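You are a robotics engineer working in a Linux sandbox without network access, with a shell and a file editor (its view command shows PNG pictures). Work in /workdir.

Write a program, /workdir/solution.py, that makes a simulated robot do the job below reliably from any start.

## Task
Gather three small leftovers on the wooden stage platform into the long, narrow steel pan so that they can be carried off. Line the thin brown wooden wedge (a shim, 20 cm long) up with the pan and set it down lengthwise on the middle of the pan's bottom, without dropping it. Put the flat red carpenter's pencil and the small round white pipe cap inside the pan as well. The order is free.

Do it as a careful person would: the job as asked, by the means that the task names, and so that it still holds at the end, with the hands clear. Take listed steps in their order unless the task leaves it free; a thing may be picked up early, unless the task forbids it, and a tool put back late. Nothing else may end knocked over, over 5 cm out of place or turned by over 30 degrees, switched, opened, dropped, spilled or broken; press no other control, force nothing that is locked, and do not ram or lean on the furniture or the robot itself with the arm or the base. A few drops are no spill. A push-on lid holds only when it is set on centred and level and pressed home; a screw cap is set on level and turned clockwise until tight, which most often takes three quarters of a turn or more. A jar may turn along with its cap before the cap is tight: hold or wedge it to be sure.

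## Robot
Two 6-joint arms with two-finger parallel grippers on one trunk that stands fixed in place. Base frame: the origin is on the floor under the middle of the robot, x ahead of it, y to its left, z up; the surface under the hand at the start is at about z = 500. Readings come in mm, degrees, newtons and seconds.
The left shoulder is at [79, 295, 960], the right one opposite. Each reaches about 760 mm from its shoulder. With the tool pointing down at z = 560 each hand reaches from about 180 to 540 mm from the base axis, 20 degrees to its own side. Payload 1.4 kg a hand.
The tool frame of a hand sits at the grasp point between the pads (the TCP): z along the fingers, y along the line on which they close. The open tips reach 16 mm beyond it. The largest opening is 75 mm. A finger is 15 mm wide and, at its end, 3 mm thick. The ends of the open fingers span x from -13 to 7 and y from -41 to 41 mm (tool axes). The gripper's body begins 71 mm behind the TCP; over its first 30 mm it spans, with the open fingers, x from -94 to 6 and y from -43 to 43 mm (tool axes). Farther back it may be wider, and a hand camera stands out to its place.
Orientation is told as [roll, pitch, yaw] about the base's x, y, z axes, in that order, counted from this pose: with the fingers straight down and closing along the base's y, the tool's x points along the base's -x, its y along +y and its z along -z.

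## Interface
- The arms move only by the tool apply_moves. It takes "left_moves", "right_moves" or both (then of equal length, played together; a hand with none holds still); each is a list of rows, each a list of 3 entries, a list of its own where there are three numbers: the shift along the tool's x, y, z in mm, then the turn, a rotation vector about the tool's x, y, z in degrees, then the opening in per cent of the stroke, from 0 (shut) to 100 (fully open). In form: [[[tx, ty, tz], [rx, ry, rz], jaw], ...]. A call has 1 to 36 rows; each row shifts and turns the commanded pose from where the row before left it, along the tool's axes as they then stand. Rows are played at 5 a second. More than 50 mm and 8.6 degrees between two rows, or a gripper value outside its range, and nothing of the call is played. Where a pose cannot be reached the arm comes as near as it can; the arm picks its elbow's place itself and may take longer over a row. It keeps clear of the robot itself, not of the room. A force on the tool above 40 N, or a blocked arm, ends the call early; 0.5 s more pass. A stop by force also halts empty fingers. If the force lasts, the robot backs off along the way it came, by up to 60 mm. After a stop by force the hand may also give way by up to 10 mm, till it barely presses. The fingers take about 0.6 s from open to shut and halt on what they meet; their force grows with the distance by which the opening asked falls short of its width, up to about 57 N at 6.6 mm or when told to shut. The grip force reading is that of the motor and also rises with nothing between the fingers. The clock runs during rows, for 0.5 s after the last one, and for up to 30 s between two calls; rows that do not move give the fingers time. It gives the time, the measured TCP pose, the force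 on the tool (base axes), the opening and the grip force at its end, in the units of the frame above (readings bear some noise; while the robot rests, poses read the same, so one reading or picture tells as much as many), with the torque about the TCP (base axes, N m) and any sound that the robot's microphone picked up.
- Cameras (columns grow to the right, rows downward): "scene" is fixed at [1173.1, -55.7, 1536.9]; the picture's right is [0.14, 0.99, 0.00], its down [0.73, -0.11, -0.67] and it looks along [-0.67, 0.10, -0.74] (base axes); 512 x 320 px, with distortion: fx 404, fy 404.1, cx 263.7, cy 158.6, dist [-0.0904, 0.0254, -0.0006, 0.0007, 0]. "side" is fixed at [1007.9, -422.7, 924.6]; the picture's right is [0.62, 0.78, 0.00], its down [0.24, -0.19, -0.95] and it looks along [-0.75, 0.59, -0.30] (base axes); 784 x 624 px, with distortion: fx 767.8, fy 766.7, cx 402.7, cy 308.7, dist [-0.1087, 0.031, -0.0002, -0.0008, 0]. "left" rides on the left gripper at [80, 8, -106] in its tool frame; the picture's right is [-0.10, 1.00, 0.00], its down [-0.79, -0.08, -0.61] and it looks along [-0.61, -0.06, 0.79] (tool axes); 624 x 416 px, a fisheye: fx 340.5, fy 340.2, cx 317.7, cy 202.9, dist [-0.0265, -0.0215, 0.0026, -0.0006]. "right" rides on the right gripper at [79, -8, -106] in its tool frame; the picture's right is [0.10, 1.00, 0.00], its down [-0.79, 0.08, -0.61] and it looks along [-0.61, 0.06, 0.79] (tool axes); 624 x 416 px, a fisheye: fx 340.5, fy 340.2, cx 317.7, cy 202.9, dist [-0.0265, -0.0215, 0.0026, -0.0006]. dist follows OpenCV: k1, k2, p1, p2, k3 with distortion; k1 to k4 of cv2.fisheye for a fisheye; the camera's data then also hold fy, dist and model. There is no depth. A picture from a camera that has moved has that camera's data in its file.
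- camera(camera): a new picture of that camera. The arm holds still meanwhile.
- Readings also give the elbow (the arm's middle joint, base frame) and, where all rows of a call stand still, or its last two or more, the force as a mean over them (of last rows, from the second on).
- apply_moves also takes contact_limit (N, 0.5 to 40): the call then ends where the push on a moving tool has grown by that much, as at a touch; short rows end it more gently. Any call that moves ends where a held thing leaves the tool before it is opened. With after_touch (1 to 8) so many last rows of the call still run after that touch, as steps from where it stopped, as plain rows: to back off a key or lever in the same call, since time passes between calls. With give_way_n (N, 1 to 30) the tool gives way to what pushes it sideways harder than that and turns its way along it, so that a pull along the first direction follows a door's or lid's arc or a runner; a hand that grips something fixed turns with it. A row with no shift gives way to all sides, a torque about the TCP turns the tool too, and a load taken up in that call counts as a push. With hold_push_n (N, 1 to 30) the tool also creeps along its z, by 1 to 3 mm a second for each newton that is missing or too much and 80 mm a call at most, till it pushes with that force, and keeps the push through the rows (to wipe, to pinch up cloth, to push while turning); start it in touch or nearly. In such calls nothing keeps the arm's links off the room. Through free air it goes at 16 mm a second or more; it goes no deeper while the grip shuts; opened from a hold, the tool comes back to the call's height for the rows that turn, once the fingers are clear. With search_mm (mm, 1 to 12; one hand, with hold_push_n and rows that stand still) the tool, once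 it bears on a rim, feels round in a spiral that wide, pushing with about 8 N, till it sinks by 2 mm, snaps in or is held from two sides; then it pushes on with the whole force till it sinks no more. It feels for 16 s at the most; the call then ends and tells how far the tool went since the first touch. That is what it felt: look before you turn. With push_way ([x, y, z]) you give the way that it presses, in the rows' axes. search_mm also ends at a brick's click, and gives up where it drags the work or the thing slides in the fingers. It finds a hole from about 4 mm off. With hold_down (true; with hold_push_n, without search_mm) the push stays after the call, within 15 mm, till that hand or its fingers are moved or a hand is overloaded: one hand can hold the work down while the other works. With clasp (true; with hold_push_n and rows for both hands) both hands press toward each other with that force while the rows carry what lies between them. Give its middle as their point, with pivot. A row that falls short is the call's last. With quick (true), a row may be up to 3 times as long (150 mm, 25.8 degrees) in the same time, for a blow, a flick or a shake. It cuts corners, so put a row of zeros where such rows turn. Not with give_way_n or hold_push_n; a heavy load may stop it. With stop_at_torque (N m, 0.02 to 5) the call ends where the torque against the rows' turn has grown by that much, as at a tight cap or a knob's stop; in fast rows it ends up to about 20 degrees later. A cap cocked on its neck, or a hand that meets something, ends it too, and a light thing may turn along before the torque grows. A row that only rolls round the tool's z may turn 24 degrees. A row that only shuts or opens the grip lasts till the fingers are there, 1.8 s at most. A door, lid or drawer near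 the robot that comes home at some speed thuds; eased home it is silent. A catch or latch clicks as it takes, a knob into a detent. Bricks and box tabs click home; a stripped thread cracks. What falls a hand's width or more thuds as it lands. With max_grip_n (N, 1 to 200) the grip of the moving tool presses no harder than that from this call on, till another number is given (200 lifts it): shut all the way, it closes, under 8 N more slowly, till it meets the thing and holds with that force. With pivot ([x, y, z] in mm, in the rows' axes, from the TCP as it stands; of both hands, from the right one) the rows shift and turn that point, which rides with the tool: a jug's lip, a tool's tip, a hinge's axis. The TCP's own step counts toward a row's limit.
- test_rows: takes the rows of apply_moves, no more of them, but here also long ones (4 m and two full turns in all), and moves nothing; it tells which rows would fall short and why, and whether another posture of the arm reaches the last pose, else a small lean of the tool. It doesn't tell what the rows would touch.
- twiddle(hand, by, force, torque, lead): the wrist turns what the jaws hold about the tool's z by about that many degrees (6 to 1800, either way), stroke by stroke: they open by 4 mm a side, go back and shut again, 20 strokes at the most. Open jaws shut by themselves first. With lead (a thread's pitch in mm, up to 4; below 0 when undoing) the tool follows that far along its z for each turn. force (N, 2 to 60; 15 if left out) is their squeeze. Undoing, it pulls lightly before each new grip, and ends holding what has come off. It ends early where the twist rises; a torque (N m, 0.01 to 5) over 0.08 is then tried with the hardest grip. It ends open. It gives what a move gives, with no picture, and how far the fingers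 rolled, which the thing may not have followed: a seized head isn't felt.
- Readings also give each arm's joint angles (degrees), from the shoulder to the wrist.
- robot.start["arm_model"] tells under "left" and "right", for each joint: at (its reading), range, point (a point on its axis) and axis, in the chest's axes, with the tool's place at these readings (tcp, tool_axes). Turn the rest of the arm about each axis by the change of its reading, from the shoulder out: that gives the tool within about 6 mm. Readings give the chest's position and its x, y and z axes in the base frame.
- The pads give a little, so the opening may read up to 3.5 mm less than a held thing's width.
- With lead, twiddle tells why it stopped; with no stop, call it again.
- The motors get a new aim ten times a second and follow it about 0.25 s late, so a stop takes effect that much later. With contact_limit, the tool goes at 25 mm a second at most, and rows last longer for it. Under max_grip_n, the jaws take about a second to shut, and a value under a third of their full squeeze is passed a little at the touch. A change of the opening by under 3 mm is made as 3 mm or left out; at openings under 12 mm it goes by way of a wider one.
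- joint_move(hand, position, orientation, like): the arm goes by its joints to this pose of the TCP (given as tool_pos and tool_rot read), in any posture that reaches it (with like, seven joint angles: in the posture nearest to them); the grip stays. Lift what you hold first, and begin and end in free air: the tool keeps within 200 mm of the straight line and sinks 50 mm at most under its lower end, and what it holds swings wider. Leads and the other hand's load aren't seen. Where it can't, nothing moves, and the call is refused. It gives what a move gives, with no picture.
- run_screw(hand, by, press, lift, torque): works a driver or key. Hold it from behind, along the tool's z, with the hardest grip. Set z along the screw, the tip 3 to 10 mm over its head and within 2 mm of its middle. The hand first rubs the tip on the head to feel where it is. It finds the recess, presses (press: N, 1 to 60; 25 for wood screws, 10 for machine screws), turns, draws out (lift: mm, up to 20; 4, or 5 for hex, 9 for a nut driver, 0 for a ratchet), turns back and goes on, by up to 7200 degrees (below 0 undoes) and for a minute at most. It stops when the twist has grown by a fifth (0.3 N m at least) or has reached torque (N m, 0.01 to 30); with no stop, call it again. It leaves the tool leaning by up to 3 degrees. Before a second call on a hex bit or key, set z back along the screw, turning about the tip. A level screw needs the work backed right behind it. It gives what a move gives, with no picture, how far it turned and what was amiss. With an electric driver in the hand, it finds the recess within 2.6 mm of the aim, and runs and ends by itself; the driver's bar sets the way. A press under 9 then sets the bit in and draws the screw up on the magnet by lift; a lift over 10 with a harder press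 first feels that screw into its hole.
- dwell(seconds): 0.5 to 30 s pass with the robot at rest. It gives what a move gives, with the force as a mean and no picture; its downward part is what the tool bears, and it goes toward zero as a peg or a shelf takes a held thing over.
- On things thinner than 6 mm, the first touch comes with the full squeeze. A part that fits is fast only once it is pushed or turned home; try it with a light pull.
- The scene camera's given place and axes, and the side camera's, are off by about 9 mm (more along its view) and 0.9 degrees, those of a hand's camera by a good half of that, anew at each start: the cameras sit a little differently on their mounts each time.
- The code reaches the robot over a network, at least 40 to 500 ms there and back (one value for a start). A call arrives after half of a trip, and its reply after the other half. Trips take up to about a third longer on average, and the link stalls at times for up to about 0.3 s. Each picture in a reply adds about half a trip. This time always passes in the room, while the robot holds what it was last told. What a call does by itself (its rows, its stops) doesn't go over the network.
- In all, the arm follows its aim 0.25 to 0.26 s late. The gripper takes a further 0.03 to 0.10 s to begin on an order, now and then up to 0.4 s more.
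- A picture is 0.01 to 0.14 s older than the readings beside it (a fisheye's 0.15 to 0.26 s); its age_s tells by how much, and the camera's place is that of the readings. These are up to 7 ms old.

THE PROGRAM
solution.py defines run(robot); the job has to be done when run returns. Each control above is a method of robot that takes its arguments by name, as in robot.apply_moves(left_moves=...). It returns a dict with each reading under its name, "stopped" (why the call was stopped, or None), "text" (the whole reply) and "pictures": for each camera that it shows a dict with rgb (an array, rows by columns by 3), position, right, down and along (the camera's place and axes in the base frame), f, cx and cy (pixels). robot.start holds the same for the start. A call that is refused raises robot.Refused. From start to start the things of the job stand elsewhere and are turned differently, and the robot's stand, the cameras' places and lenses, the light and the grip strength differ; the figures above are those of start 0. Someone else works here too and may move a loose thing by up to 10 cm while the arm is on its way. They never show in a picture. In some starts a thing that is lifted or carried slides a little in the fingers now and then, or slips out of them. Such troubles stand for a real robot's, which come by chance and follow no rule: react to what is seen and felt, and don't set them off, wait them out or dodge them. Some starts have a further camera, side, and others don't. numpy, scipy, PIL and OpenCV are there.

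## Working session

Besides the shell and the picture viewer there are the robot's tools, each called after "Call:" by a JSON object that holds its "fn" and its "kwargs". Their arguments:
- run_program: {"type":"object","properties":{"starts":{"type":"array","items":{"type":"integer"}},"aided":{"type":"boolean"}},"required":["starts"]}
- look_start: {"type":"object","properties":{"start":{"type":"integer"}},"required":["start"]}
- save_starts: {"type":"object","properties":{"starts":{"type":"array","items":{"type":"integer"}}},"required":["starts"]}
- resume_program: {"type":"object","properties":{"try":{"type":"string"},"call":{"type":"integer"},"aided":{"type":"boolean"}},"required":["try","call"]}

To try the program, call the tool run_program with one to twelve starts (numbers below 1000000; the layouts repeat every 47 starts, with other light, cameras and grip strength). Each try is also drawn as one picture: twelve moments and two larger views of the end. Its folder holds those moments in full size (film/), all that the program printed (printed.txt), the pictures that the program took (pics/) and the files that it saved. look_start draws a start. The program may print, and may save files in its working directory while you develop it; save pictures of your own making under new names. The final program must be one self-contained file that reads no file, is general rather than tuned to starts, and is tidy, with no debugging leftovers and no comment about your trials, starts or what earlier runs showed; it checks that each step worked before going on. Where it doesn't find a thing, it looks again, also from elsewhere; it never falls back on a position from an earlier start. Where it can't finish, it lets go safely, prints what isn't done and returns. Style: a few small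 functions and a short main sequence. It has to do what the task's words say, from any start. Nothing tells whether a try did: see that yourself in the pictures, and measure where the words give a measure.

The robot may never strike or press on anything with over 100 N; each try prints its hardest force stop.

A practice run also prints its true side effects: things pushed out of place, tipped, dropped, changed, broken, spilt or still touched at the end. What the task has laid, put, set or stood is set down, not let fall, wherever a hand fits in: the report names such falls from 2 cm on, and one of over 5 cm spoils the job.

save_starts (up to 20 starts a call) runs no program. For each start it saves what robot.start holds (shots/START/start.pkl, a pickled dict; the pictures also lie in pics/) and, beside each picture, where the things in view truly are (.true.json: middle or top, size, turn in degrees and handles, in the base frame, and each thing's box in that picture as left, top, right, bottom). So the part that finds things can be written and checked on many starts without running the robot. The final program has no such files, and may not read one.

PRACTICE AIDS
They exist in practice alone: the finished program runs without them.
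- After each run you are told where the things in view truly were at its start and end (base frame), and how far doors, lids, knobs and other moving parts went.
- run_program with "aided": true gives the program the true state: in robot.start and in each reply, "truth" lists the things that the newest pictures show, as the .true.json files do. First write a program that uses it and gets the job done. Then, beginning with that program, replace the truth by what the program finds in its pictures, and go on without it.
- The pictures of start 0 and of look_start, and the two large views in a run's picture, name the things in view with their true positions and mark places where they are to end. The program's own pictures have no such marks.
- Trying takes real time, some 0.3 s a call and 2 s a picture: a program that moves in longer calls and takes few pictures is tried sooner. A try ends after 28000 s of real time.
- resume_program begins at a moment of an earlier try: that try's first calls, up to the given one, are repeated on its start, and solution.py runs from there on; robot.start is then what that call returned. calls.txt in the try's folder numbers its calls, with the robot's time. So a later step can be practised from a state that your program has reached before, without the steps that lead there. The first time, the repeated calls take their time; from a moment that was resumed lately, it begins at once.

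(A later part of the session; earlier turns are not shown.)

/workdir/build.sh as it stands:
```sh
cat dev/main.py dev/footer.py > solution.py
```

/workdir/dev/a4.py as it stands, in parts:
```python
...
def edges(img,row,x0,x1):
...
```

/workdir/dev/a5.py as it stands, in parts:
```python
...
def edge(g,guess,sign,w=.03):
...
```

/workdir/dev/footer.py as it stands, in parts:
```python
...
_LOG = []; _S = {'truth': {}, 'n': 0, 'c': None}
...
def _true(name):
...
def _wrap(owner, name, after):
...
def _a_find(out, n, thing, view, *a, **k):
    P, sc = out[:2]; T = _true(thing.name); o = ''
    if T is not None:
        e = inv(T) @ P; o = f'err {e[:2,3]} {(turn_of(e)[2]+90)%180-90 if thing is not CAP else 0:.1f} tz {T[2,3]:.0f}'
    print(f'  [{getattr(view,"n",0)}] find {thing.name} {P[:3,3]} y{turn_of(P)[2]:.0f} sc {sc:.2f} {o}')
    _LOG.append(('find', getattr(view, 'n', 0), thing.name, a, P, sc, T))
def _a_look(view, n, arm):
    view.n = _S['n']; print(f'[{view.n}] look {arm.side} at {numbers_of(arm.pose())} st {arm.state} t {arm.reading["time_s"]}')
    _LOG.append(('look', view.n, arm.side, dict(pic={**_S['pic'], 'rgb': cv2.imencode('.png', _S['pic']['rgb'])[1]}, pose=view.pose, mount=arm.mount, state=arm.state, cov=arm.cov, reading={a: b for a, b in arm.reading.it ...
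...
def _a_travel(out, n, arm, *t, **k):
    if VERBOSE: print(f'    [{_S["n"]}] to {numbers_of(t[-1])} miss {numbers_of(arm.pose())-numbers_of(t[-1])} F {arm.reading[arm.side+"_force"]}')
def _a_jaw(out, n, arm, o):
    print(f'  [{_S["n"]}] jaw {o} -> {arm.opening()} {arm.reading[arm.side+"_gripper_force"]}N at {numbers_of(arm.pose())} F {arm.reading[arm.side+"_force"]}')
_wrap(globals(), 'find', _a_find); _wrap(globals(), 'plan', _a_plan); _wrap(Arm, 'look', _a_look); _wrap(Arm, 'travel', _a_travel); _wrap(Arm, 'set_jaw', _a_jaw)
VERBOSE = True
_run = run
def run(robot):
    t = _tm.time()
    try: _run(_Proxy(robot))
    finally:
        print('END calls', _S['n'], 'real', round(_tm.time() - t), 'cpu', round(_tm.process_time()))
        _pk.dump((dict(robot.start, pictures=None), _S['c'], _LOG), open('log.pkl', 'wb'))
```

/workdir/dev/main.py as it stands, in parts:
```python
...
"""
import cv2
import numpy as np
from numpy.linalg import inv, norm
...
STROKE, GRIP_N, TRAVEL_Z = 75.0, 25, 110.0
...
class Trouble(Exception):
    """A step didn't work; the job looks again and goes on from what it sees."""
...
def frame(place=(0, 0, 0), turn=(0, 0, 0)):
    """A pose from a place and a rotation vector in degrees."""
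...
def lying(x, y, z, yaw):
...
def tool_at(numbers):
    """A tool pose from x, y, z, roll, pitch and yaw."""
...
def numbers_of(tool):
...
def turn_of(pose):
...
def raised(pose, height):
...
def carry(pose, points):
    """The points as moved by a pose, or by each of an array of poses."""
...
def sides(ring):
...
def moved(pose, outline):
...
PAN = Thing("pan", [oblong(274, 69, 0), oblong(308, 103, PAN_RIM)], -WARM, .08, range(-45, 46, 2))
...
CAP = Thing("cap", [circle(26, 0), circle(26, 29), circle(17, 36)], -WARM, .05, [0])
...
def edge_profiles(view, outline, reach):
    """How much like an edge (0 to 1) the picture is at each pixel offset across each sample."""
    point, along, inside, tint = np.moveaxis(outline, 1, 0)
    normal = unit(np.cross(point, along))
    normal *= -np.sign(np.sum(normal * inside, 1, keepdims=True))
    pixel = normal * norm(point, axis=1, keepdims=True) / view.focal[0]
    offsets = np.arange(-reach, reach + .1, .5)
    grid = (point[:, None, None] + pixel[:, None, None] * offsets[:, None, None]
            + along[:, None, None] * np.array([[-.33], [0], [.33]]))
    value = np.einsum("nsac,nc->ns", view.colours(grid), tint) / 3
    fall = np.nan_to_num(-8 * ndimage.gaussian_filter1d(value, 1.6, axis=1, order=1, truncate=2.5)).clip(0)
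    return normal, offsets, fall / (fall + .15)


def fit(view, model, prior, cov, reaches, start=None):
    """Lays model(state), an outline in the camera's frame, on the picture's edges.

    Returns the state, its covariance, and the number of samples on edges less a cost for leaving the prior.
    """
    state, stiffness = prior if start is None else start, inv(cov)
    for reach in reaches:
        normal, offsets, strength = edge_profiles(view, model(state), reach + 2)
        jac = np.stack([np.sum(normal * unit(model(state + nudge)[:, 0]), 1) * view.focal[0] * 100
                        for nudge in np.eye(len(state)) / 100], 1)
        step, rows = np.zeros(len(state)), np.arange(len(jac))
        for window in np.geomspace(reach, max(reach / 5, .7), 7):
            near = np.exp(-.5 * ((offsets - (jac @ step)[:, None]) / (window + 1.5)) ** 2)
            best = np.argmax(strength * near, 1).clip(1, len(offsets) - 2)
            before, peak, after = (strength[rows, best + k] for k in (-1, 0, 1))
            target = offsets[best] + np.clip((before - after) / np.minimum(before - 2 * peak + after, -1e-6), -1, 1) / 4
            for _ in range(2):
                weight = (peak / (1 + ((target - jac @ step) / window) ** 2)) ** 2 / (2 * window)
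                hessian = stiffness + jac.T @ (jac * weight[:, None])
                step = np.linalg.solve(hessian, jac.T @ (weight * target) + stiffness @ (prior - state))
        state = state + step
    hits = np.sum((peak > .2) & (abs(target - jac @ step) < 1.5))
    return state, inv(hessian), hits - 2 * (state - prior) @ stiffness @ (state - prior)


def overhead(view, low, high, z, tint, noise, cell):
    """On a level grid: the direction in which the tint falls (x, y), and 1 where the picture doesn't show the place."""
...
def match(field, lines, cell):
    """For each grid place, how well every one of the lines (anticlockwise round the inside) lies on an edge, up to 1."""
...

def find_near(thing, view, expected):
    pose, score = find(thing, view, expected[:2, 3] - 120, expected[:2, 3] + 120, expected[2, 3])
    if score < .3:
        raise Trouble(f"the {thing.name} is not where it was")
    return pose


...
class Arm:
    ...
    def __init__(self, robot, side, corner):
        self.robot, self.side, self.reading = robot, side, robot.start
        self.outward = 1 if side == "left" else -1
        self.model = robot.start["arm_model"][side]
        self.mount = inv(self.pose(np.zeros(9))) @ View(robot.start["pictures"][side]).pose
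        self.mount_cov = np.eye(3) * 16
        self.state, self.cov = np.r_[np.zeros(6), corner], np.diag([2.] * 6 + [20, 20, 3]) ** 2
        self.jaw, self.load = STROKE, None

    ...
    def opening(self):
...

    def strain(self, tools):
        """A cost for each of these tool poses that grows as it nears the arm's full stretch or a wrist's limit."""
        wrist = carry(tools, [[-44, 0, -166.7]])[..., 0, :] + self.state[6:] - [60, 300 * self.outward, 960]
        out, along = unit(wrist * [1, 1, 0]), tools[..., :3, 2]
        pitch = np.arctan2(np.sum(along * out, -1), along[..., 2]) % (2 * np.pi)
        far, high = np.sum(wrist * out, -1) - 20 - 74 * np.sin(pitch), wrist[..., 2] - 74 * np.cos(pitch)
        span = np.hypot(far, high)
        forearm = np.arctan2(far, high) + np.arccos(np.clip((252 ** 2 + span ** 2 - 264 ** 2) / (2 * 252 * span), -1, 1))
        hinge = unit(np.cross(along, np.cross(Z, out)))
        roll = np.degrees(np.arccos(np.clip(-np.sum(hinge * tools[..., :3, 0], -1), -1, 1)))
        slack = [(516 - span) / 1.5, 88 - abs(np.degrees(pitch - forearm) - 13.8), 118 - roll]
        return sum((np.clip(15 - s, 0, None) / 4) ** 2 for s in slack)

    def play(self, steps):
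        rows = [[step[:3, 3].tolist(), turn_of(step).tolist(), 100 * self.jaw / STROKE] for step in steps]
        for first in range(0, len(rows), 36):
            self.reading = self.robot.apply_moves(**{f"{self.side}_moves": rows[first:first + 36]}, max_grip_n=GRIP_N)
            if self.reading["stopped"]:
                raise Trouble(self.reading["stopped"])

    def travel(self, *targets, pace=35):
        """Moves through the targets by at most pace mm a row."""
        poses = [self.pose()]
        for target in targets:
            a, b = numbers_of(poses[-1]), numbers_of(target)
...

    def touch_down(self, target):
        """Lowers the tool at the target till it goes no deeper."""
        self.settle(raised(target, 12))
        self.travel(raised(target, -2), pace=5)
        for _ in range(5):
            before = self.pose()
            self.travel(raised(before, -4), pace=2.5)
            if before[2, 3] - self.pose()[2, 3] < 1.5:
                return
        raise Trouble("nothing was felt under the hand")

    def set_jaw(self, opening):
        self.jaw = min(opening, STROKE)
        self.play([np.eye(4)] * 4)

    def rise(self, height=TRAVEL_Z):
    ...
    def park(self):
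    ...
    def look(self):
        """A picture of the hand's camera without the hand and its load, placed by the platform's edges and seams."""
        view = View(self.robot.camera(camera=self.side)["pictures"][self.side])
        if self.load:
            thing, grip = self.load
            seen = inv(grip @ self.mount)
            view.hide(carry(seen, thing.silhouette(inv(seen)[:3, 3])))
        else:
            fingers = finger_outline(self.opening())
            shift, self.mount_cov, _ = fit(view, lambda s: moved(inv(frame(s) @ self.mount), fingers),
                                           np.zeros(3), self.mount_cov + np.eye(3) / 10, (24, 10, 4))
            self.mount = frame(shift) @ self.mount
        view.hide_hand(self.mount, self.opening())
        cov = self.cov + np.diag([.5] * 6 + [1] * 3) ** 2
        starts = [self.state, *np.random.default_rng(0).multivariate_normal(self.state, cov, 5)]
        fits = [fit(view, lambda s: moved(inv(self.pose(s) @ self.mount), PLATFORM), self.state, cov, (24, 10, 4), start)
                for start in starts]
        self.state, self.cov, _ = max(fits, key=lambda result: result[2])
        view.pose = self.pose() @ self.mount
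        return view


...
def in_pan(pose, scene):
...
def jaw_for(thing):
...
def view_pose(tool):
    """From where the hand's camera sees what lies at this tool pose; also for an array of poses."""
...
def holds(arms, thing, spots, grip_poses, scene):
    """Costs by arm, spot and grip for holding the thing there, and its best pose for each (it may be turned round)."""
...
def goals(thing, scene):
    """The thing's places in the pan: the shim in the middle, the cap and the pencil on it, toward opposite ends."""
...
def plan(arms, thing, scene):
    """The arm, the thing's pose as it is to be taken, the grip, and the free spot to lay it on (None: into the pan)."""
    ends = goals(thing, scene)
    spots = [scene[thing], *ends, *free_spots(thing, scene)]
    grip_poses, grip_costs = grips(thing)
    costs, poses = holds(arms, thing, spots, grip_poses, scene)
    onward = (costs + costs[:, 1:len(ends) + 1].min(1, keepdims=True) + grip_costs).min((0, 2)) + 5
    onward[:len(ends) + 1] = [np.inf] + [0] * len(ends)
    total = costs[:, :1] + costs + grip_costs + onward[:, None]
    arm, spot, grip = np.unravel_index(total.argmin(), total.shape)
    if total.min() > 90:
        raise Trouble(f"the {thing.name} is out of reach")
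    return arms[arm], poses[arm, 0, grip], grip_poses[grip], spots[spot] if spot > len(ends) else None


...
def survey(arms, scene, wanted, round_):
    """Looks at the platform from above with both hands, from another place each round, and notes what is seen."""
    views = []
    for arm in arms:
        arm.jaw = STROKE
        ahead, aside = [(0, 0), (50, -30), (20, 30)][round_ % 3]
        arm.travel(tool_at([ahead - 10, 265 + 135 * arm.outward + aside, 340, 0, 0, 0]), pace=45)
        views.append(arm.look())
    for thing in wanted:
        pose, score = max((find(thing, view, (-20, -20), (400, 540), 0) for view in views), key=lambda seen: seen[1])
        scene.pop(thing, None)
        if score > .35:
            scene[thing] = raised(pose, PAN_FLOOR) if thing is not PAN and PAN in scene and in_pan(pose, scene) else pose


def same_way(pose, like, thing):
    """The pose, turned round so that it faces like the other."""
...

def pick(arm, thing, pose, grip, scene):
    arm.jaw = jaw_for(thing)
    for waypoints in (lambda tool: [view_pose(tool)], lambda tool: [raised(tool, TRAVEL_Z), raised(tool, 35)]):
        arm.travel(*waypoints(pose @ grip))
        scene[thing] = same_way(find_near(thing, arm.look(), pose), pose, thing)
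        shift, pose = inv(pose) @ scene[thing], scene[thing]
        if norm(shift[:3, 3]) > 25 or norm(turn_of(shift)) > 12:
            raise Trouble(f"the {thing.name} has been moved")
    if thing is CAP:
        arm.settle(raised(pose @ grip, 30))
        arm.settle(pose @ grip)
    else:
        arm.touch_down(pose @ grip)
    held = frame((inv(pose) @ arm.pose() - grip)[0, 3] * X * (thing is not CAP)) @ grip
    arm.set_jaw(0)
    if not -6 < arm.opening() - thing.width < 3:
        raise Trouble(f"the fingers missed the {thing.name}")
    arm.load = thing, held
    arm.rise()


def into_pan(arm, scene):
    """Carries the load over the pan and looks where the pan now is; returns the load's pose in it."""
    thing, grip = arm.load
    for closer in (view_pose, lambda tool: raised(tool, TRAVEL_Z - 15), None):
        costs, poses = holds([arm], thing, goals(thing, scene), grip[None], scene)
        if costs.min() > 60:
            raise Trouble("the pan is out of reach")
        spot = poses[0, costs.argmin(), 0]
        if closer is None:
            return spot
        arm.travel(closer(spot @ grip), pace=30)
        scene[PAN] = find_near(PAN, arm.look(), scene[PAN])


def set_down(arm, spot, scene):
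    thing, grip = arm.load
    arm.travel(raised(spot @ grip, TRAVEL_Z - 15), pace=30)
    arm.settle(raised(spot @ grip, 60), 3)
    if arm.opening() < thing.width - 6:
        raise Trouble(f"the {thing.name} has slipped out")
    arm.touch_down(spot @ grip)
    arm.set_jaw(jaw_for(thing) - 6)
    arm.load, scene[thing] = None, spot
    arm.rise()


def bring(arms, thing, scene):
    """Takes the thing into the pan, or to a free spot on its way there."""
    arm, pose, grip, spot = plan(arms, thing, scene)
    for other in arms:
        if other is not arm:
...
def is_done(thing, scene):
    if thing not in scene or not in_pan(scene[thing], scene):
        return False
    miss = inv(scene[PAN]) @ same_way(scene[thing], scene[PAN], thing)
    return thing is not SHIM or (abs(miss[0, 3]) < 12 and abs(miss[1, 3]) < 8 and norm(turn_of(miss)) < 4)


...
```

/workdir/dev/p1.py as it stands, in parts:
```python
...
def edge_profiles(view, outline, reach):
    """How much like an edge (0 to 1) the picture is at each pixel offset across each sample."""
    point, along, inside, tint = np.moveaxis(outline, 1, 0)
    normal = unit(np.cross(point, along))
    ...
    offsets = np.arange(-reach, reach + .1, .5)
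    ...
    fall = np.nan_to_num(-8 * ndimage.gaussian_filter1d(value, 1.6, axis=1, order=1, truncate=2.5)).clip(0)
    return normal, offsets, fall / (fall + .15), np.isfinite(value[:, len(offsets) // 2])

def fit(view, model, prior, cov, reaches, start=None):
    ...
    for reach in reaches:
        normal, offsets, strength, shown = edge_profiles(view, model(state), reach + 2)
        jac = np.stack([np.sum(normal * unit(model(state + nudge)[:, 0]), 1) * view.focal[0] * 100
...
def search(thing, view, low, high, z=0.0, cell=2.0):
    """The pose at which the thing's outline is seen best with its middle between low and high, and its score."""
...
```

View /tmp/m.png

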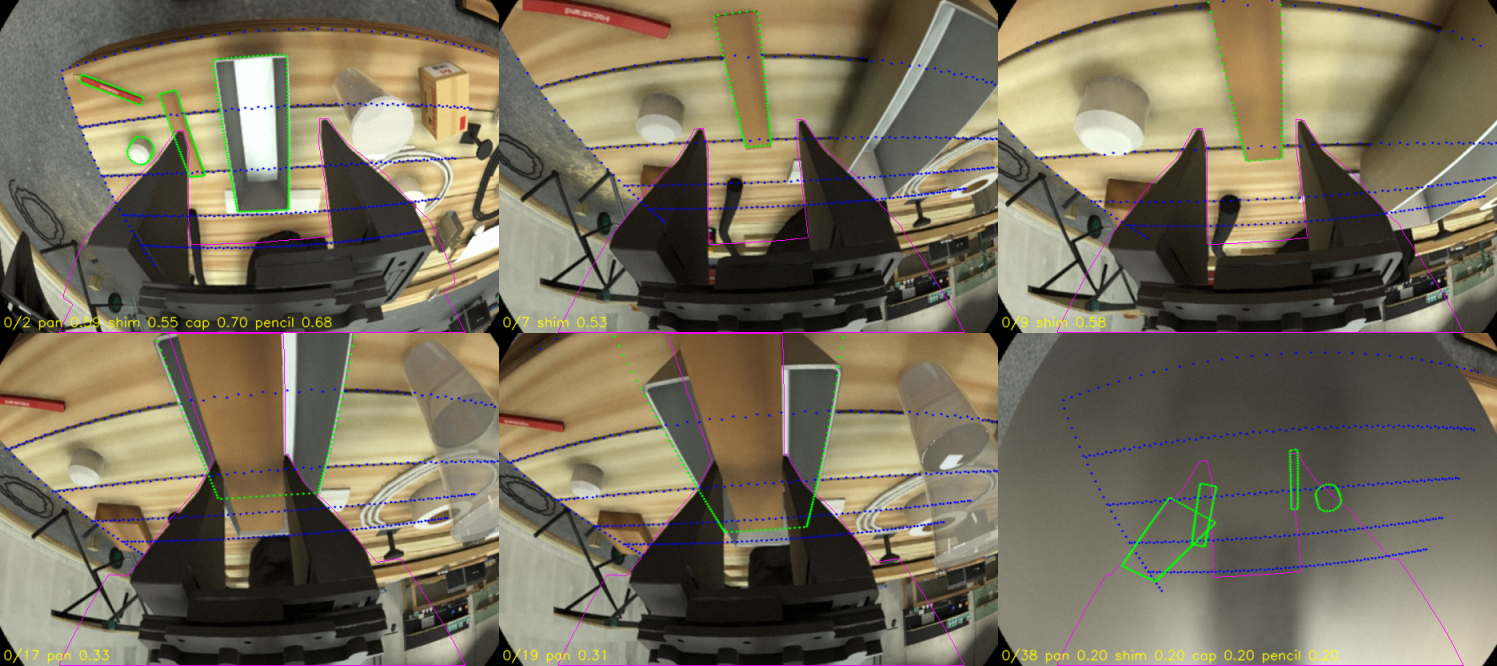

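```bash
cd /workdir; cat > dev/ed.py <<'E'
"""helpers to edit dev/main.py by top-level/method name"""
import re
P='/workdir/dev/main.py'
def sub(a,b,n=1):
    s=open(P).read(); assert s.count(a)>=1 and (n==0 or s.count(a)==n),(s.count(a),a); open(P,'w').write(s.replace(a,b))
def put(name,text,ind=''):
    s=open(P).read(); m=re.search(rf'^{ind}(def|class) {name}\b.*?(?=\n+^{ind and " {0,4}"}[^\s)]|\n*\Z)',s,re.S|re.M); assert m,name
    open(P,'w').write(s[:m.start()]+text.strip('\n')+s[m.end():] if text.strip() else s[:m.start()].rstrip('\n')+s[m.end():])
def meth(name,text): put(name,text,'    ')
E
cat > /tmp/e.py <<'E'
import sys; sys.path[:0]=['/workdir/dev']
from ed import *
sub("    return normal, offsets, fall / (fall + .15)","    return normal, offsets, fall / (fall + .15), np.isfinite(value[:, len(offsets) // 2])")
sub("        normal, offsets, strength = edge","        normal, offsets, strength, shown = edge")
sub("Returns the state, its covariance, and the number of samples on edges less a cost for leaving the prior.","Returns the state, its covariance, and for each sample that the picture shows whether it lies on an edge.")
sub('''    hits = np.sum((peak > .2) & (abs(target - jac @ step) < 1.5))
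    return state, inv(hessian), hits - 2 * (state - prior) @ stiffness @ (state - prior)''','''    return state, inv(hessian), ((peak > .2) & (abs(target - jac @ step) < 1.5))[shown]''')
sub("key=lambda result: result[2])","key=lambda r: r[2].sum() - 2 * (r[0] - self.state) @ inv(cov) @ (r[0] - self.state))")
put('find','''
def refine(thing, view, pose, lengthwise=4.0):
    """The pose fitted to the thing's outline in the picture, and the share of that outline that lies on edges."""
    seen = inv(view.pose) @ pose
    outline = thing.outline(inv(seen)[:3, 3])
    (x, y, yaw), _, hits = fit(view, lambda s: moved(seen @ lying(s[0], s[1], 0, s[2]), outline),
                               np.zeros(3), np.diag([lengthwise, 4, 2]) ** 2, (16, 8, 4))
    return pose @ lying(x, y, 0, yaw), hits.sum() / max(len(hits), len(outline) / 3)


def find(thing, view, low, high, z):
    """The pose in which the thing is seen best, standing at height z between low and high, and a score up to 1."""
    cell = 4 if thing is PAN else 2.5
    margin = int(thing.length / 2 / cell + 8)
    field = overhead(view, np.array(low) - margin * cell, np.array(high) + margin * cell,
                     z + thing.rings[1][0, 2], thing.tint, thing.noise, cell)
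    scores = np.array([match(field, sides(carry(frame(turn=yaw * Z), thing.rings[1])), cell)
                       for yaw in thing.yaws])[:, margin:-margin, margin:-margin]
    k, i, j = np.unravel_index(scores.argmax(), scores.shape)
    pose, share = refine(thing, view, lying(low[0] + i * cell, low[1] + j * cell, z, thing.yaws[k]))
    return pose, scores.max(), share
''')
put('find_near','''
def find_again(thing, view, expected):
    """Where the thing is now; it may have been moved by a hand's width."""
    pose, score, _ = find(thing, view, np.maximum(expected[:2, 3] - 120, 5), expected[:2, 3] + 120, expected[2, 3])
    if score < .33:
        raise Trouble(f"the {thing.name} is not where it was")
    return same_way(pose, expected, thing)


def follow(thing, view, expected):
    """The thing's exact pose from close by, where a long thing's ends may be out of sight."""
    pose, share = refine(thing, view, expected, 4 if thing is CAP else .05)
    if share < .55:
        raise Trouble(f"the {thing.name} is not where it was")
    return pose
''')
sub("        self.mount = inv(self.pose(np.zeros(9))) @ View","        self.aim = self.pose(np.zeros(9))\n        self.mount = inv(self.aim) @ View")
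meth('play','''
    def play(self, steps):
        """Plays steps of the tool and keeps track of the commanded pose, which the soft joints trail."""
        for first in range(0, len(steps), 36):
            rows = [[step[:3, 3].tolist(), turn_of(step).tolist(), 100 * self.jaw / STROKE] for step in steps[first:first + 36]]
            self.reading = self.robot.apply_moves(**{f"{self.side}_moves": rows}, max_grip_n=GRIP_N)
            self.aim = reduce(np.matmul, steps[first:first + 36], self.aim)
            if self.reading["stopped"]:
                self.aim = self.pose(np.zeros(9))
                raise Trouble(self.reading["stopped"])
''')
sub("import cv2\n","from functools import reduce\n\nimport cv2\n")
meth('travel','''
    def travel(self, *targets, pace=35, start=None):
        """Leads the commanded pose through the targets by at most pace mm a row."""
        poses = [self.pose() @ inv(self.pose(np.zeros(9))) @ self.aim if start is None else start]
        for target in targets:
            a, b = numbers_of(poses[-1]), numbers_of(target)
            count = int(max(norm(b[:3] - a[:3]) / pace, np.sum(abs(b[3:] - a[3:])) / 8)) + 1
            poses += [tool_at(numbers) for numbers in np.linspace(a, b, count + 1)[1:]]
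        self.play([inv(a) @ b for a, b in zip(poses, poses[1:] + poses[-1:])])

    def nudge(self, target, pace=8):
        """Moves by what the tool lacks to the target, so that it gets there although it trails its command."""
        self.travel(target, pace=pace, start=self.pose())
''')
meth('settle','''
    def settle(self, target, within=2.5):
        self.nudge(target, 12)
        for _ in range(3):
            miss = inv(target) @ self.pose()
            if norm(miss[:3, 3]) > 18:
                raise Trouble("the hand is held up")
            if norm(miss[:3, 3]) < within and norm(turn_of(miss)) < within / 2:
                return
            self.nudge(target)
''')
meth('touch_down','''
    def touch_down(self, target):
        """Lowers the tool at the target till it bears lightly on what is there."""
        self.settle(raised(target, 28))
        self.nudge(raised(target, 10))
        for _ in range(3):
            below = raised(target, min(self.pose()[2, 3] - target[2, 3], 0) - 6)
            self.nudge(below, 4)
            if self.pose()[2, 3] > target[2, 3] + 9:
                raise Trouble("the hand is held up")
            if self.pose()[2, 3] > below[2, 3] + 3.5:
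                return
        raise Trouble("nothing was felt under the hand")
''')
sub('''    def strain(self''','''    def has(self, thing):
        return self.jaw == 0 and -6 < self.opening() - thing.width < 3

    def strain(self''')
sub('''    onward = (costs +''','''    costs[1, 1:len(ends) + 1] = np.inf
    onward = (costs +''')
sub('''pose, score = max((find(thing, view, (-20, -20), (400, 540), 0)''','''pose, score, _ = max((find(thing, view, (5, 5), (400, 540), 0)''')
put('pick','''
def pick(arm, thing, pose, grip, scene):
    arm.jaw = jaw_for(thing)
    arm.travel(view_pose(pose @ grip))
    scene[thing] = find_again(thing, arm.look(), pose)
    shift, pose = inv(pose) @ scene[thing], scene[thing]
    if norm(shift[:3, 3]) > 25 or norm(turn_of(shift)) > 12:
        raise Trouble(f"the {thing.name} has been moved")
    arm.travel(raised(pose @ grip, TRAVEL_Z - 15), raised(pose @ grip, 40), pace=25)
    pose = same_way(follow(thing, arm.look(), pose), pose, thing)
    if thing is CAP:
        arm.settle(raised(pose @ grip, 28))
        arm.settle(pose @ grip)
    else:
        arm.touch_down(pose @ grip)
    arm.set_jaw(0)
    if not arm.has(thing):
        raise Trouble(f"the fingers missed the {thing.name}")
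    arm.load = thing, frame((inv(pose) @ arm.pose() - grip)[0, 3] * X) @ grip
''')
put('into_pan','''
def over_pan(arm, scene):
    """Looks at the pan from beside it and carries the load over its place there, which is returned."""
    thing, grip = arm.load
    arm.travel(tool_at(np.r_[carry(scene[PAN], [-40, -70, TRAVEL_Z + 20])[0], 0, 0, 60]), pace=30)
    pan = scene[PAN] = find_again(PAN, arm.look(), scene[PAN])
    costs, poses = holds([arm], thing, goals(thing, scene), grip[None], scene)
    if costs.min() > 60:
        raise Trouble("the pan is out of reach")
    spot = poses[0, costs.argmin(), 0]
    arm.travel(raised(spot @ grip, TRAVEL_Z - 15), pace=30)
    scene[PAN] = follow(PAN, arm.look(), pan)
    return scene[PAN] @ inv(pan) @ spot
''')
put('set_down','''
def set_down(arm, spot, scene):
    """Sets the load down on the spot or, if that is None, in the pan."""
    thing, grip = arm.load
    arm.rise()
    if spot is None:
        spot = over_pan(arm, scene)
        arm.settle(raised(spot @ grip, 80))
    else:
        arm.travel(raised(spot @ grip, TRAVEL_Z), raised(spot @ grip, 40), pace=30)
    arm.touch_down(spot @ grip)
    if not arm.has(thing):
        raise Trouble(f"the {thing.name} has slipped out")
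    arm.set_jaw(jaw_for(thing) - 6)
    arm.load, scene[thing] = None, spot
''')
put('bring','''
def worked(step, *arguments):
    try:
        step(*arguments)
    except Trouble as trouble:
        print(f"{step.__name__}: {trouble}")
        return False
    return True


def bring(arms, thing, scene):
    """Takes the thing into the pan, or to a free spot on its way there; failing that, it is put back."""
    arm, pose, grip, spot = plan(arms, thing, scene)
    for other in arms:
        if other is not arm:
            other.park()
    if worked(pick, arm, thing, pose, grip, scene):
        for target in (spot, spot, scene[thing]):
            if not arm.has(thing) or worked(set_down, arm, target, scene):
                break
    arm.load = None
    if arm.jaw == 0:
        arm.set_jaw(jaw_for(thing) - 6)
    arm.rise()
''')
sub("if thing not in scene or not in_pan(scene[thing], scene):","if thing not in scene or PAN not in scene or not in_pan(scene[thing], scene):")
s=open('/workdir/dev/footer.py').read()
s=s.replace("sc {sc:.2f} {o}","sc {sc:.2f} sh {out[2]:.2f} {o}").replace("def _a_look","""def _a_follow(P, n, thing, view, E):
    T = _true(thing.name); o = ''; e = inv(E) @ P
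    if T is not None: t = inv(T) @ P; o = f'err {t[:2,3]} {(turn_of(t)[2]+90)%180-90 if thing is not CAP else 0:.1f}'
    print(f'  [{view.n}] follow {thing.name} d {e[:2,3]} {turn_of(e)[2]:.1f} sh {_S["sh"]:.2f} {o}'); _LOG.append(('find', view.n, thing.name, (E,), P, _S['sh'], T))
_wrap(globals(), 'follow', _a_follow); _wrap(globals(), 'refine', lambda out, *a: _S.update(sh=out[1]))
def _a_look""").replace("""F {arm.reading[arm.side+"_force"]}')
def _a_jaw""","""lag {arm.pose(np.zeros(9))[:3,3]-arm.aim[:3,3]} F {arm.reading[arm.side+"_force"]}')
def _a_jaw""").replace("VERBOSE = True\n","VERBOSE = True\nif 1:\n    _p = print\n    def print(*a): _OUT.append(' '.join(map(str, a)))\n    _OUT = []\n").replace("        _pk.dump(","        open('out.txt', 'w').write('\\n'.join(_OUT) + '\\n'); _p('\\n'.join(l[:110] for l in _OUT if not l.startswith((' ', '[', 'PLAN'))))\n        _pk.dump(")
open('/workdir/dev/footer.py','w').write(s)
E
python /tmp/e.py && sh build.sh && python -c "import solution" && python dev/e1.py 0
```

```text
 0 | shi L(t25 u0 y6>0 c0,2) | cap R(t20 u0 y9>0 c0,0) L(t15 u-5 y0>75 c0,1) | pen L(t35 u-20 y-121>0 c0,0) 0
```

Call:
{"fn": "run_program", "kwargs": {"starts": [0], "aided": true}}

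```text
start 0: the program ran to its end; ended at 696 s after 323 calls; force stops 0; side effects: none; picture: runs/007_start0/film.png
truly, at the start (base frame, mm): cedar shim middle [495.0, 29.0, 504.0], turned 6.0 degrees; mud pan top [480.0, 180.0, 504.0], turned 180.0 degrees; carpenter pencil middle [363.0, -109.0, 504.0], turned -121.0 degrees; mud pan middle [480.0, 180.0, 539.0], turned 180.0 degrees; pipe cap middle [511.0, -70.0, 518.0], turned -171.0 degrees; drink cup lid middle [400.0, 350.0, 663.0], turned 160.0 degrees; iced drink cup middle [400.0, 350.0, 580.0], turned 160.0 degrees; baseboard offcut middle [680.0, 200.0, 506.0], turned 177.0 degrees
truly, at the end (base frame, mm): cedar shim middle [481.0, 181.0, 508.0], turned -1.0 degrees; mud pan top [479.0, 181.0, 504.0], turned 180.0 degrees; carpenter pencil middle [314.0, -84.0, 504.0], turned -95.0 degrees; mud pan middle [479.0, 181.0, 539.0], turned 180.0 degrees; pipe cap middle [395.0, 184.0, 524.0], turned -93.0 degrees; drink cup lid middle [400.0, 350.0, 663.0], turned 160.0 degrees; iced drink cup middle [400.0, 350.0, 580.0], turned 160.0 degrees
set_down: the pan is not where it was
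set_down: the pan is not where it was
set_down: the hand is held up
set_down: the pan is not where it was
set_down: the pan is not where it was
set_down: the hand is held up
set_down: the pan is not where it was
set_down: the pan is not where it was
set_down: the hand is held up
pick: the fingers missed the pencil
set_down: the pan is not where it was
set_down: the pan is not where it was
set_down: the hand is held up
set_down: the pan is not where it was
set_down: the pan is not where it was
set_down: the hand is held up
set_down: the pan is not where it was
set_down: the pan is not where it was
set_down: the hand is held up
set_down: the pan is not where it was
set_down: the pan is not where it was
set_down: the hand is held up
set_down: the pan is not where it was
set_down: the pan is not where it was
set_down: the hand is held up
not done: ['pencil']
END calls 323 real 984 cpu 76
```

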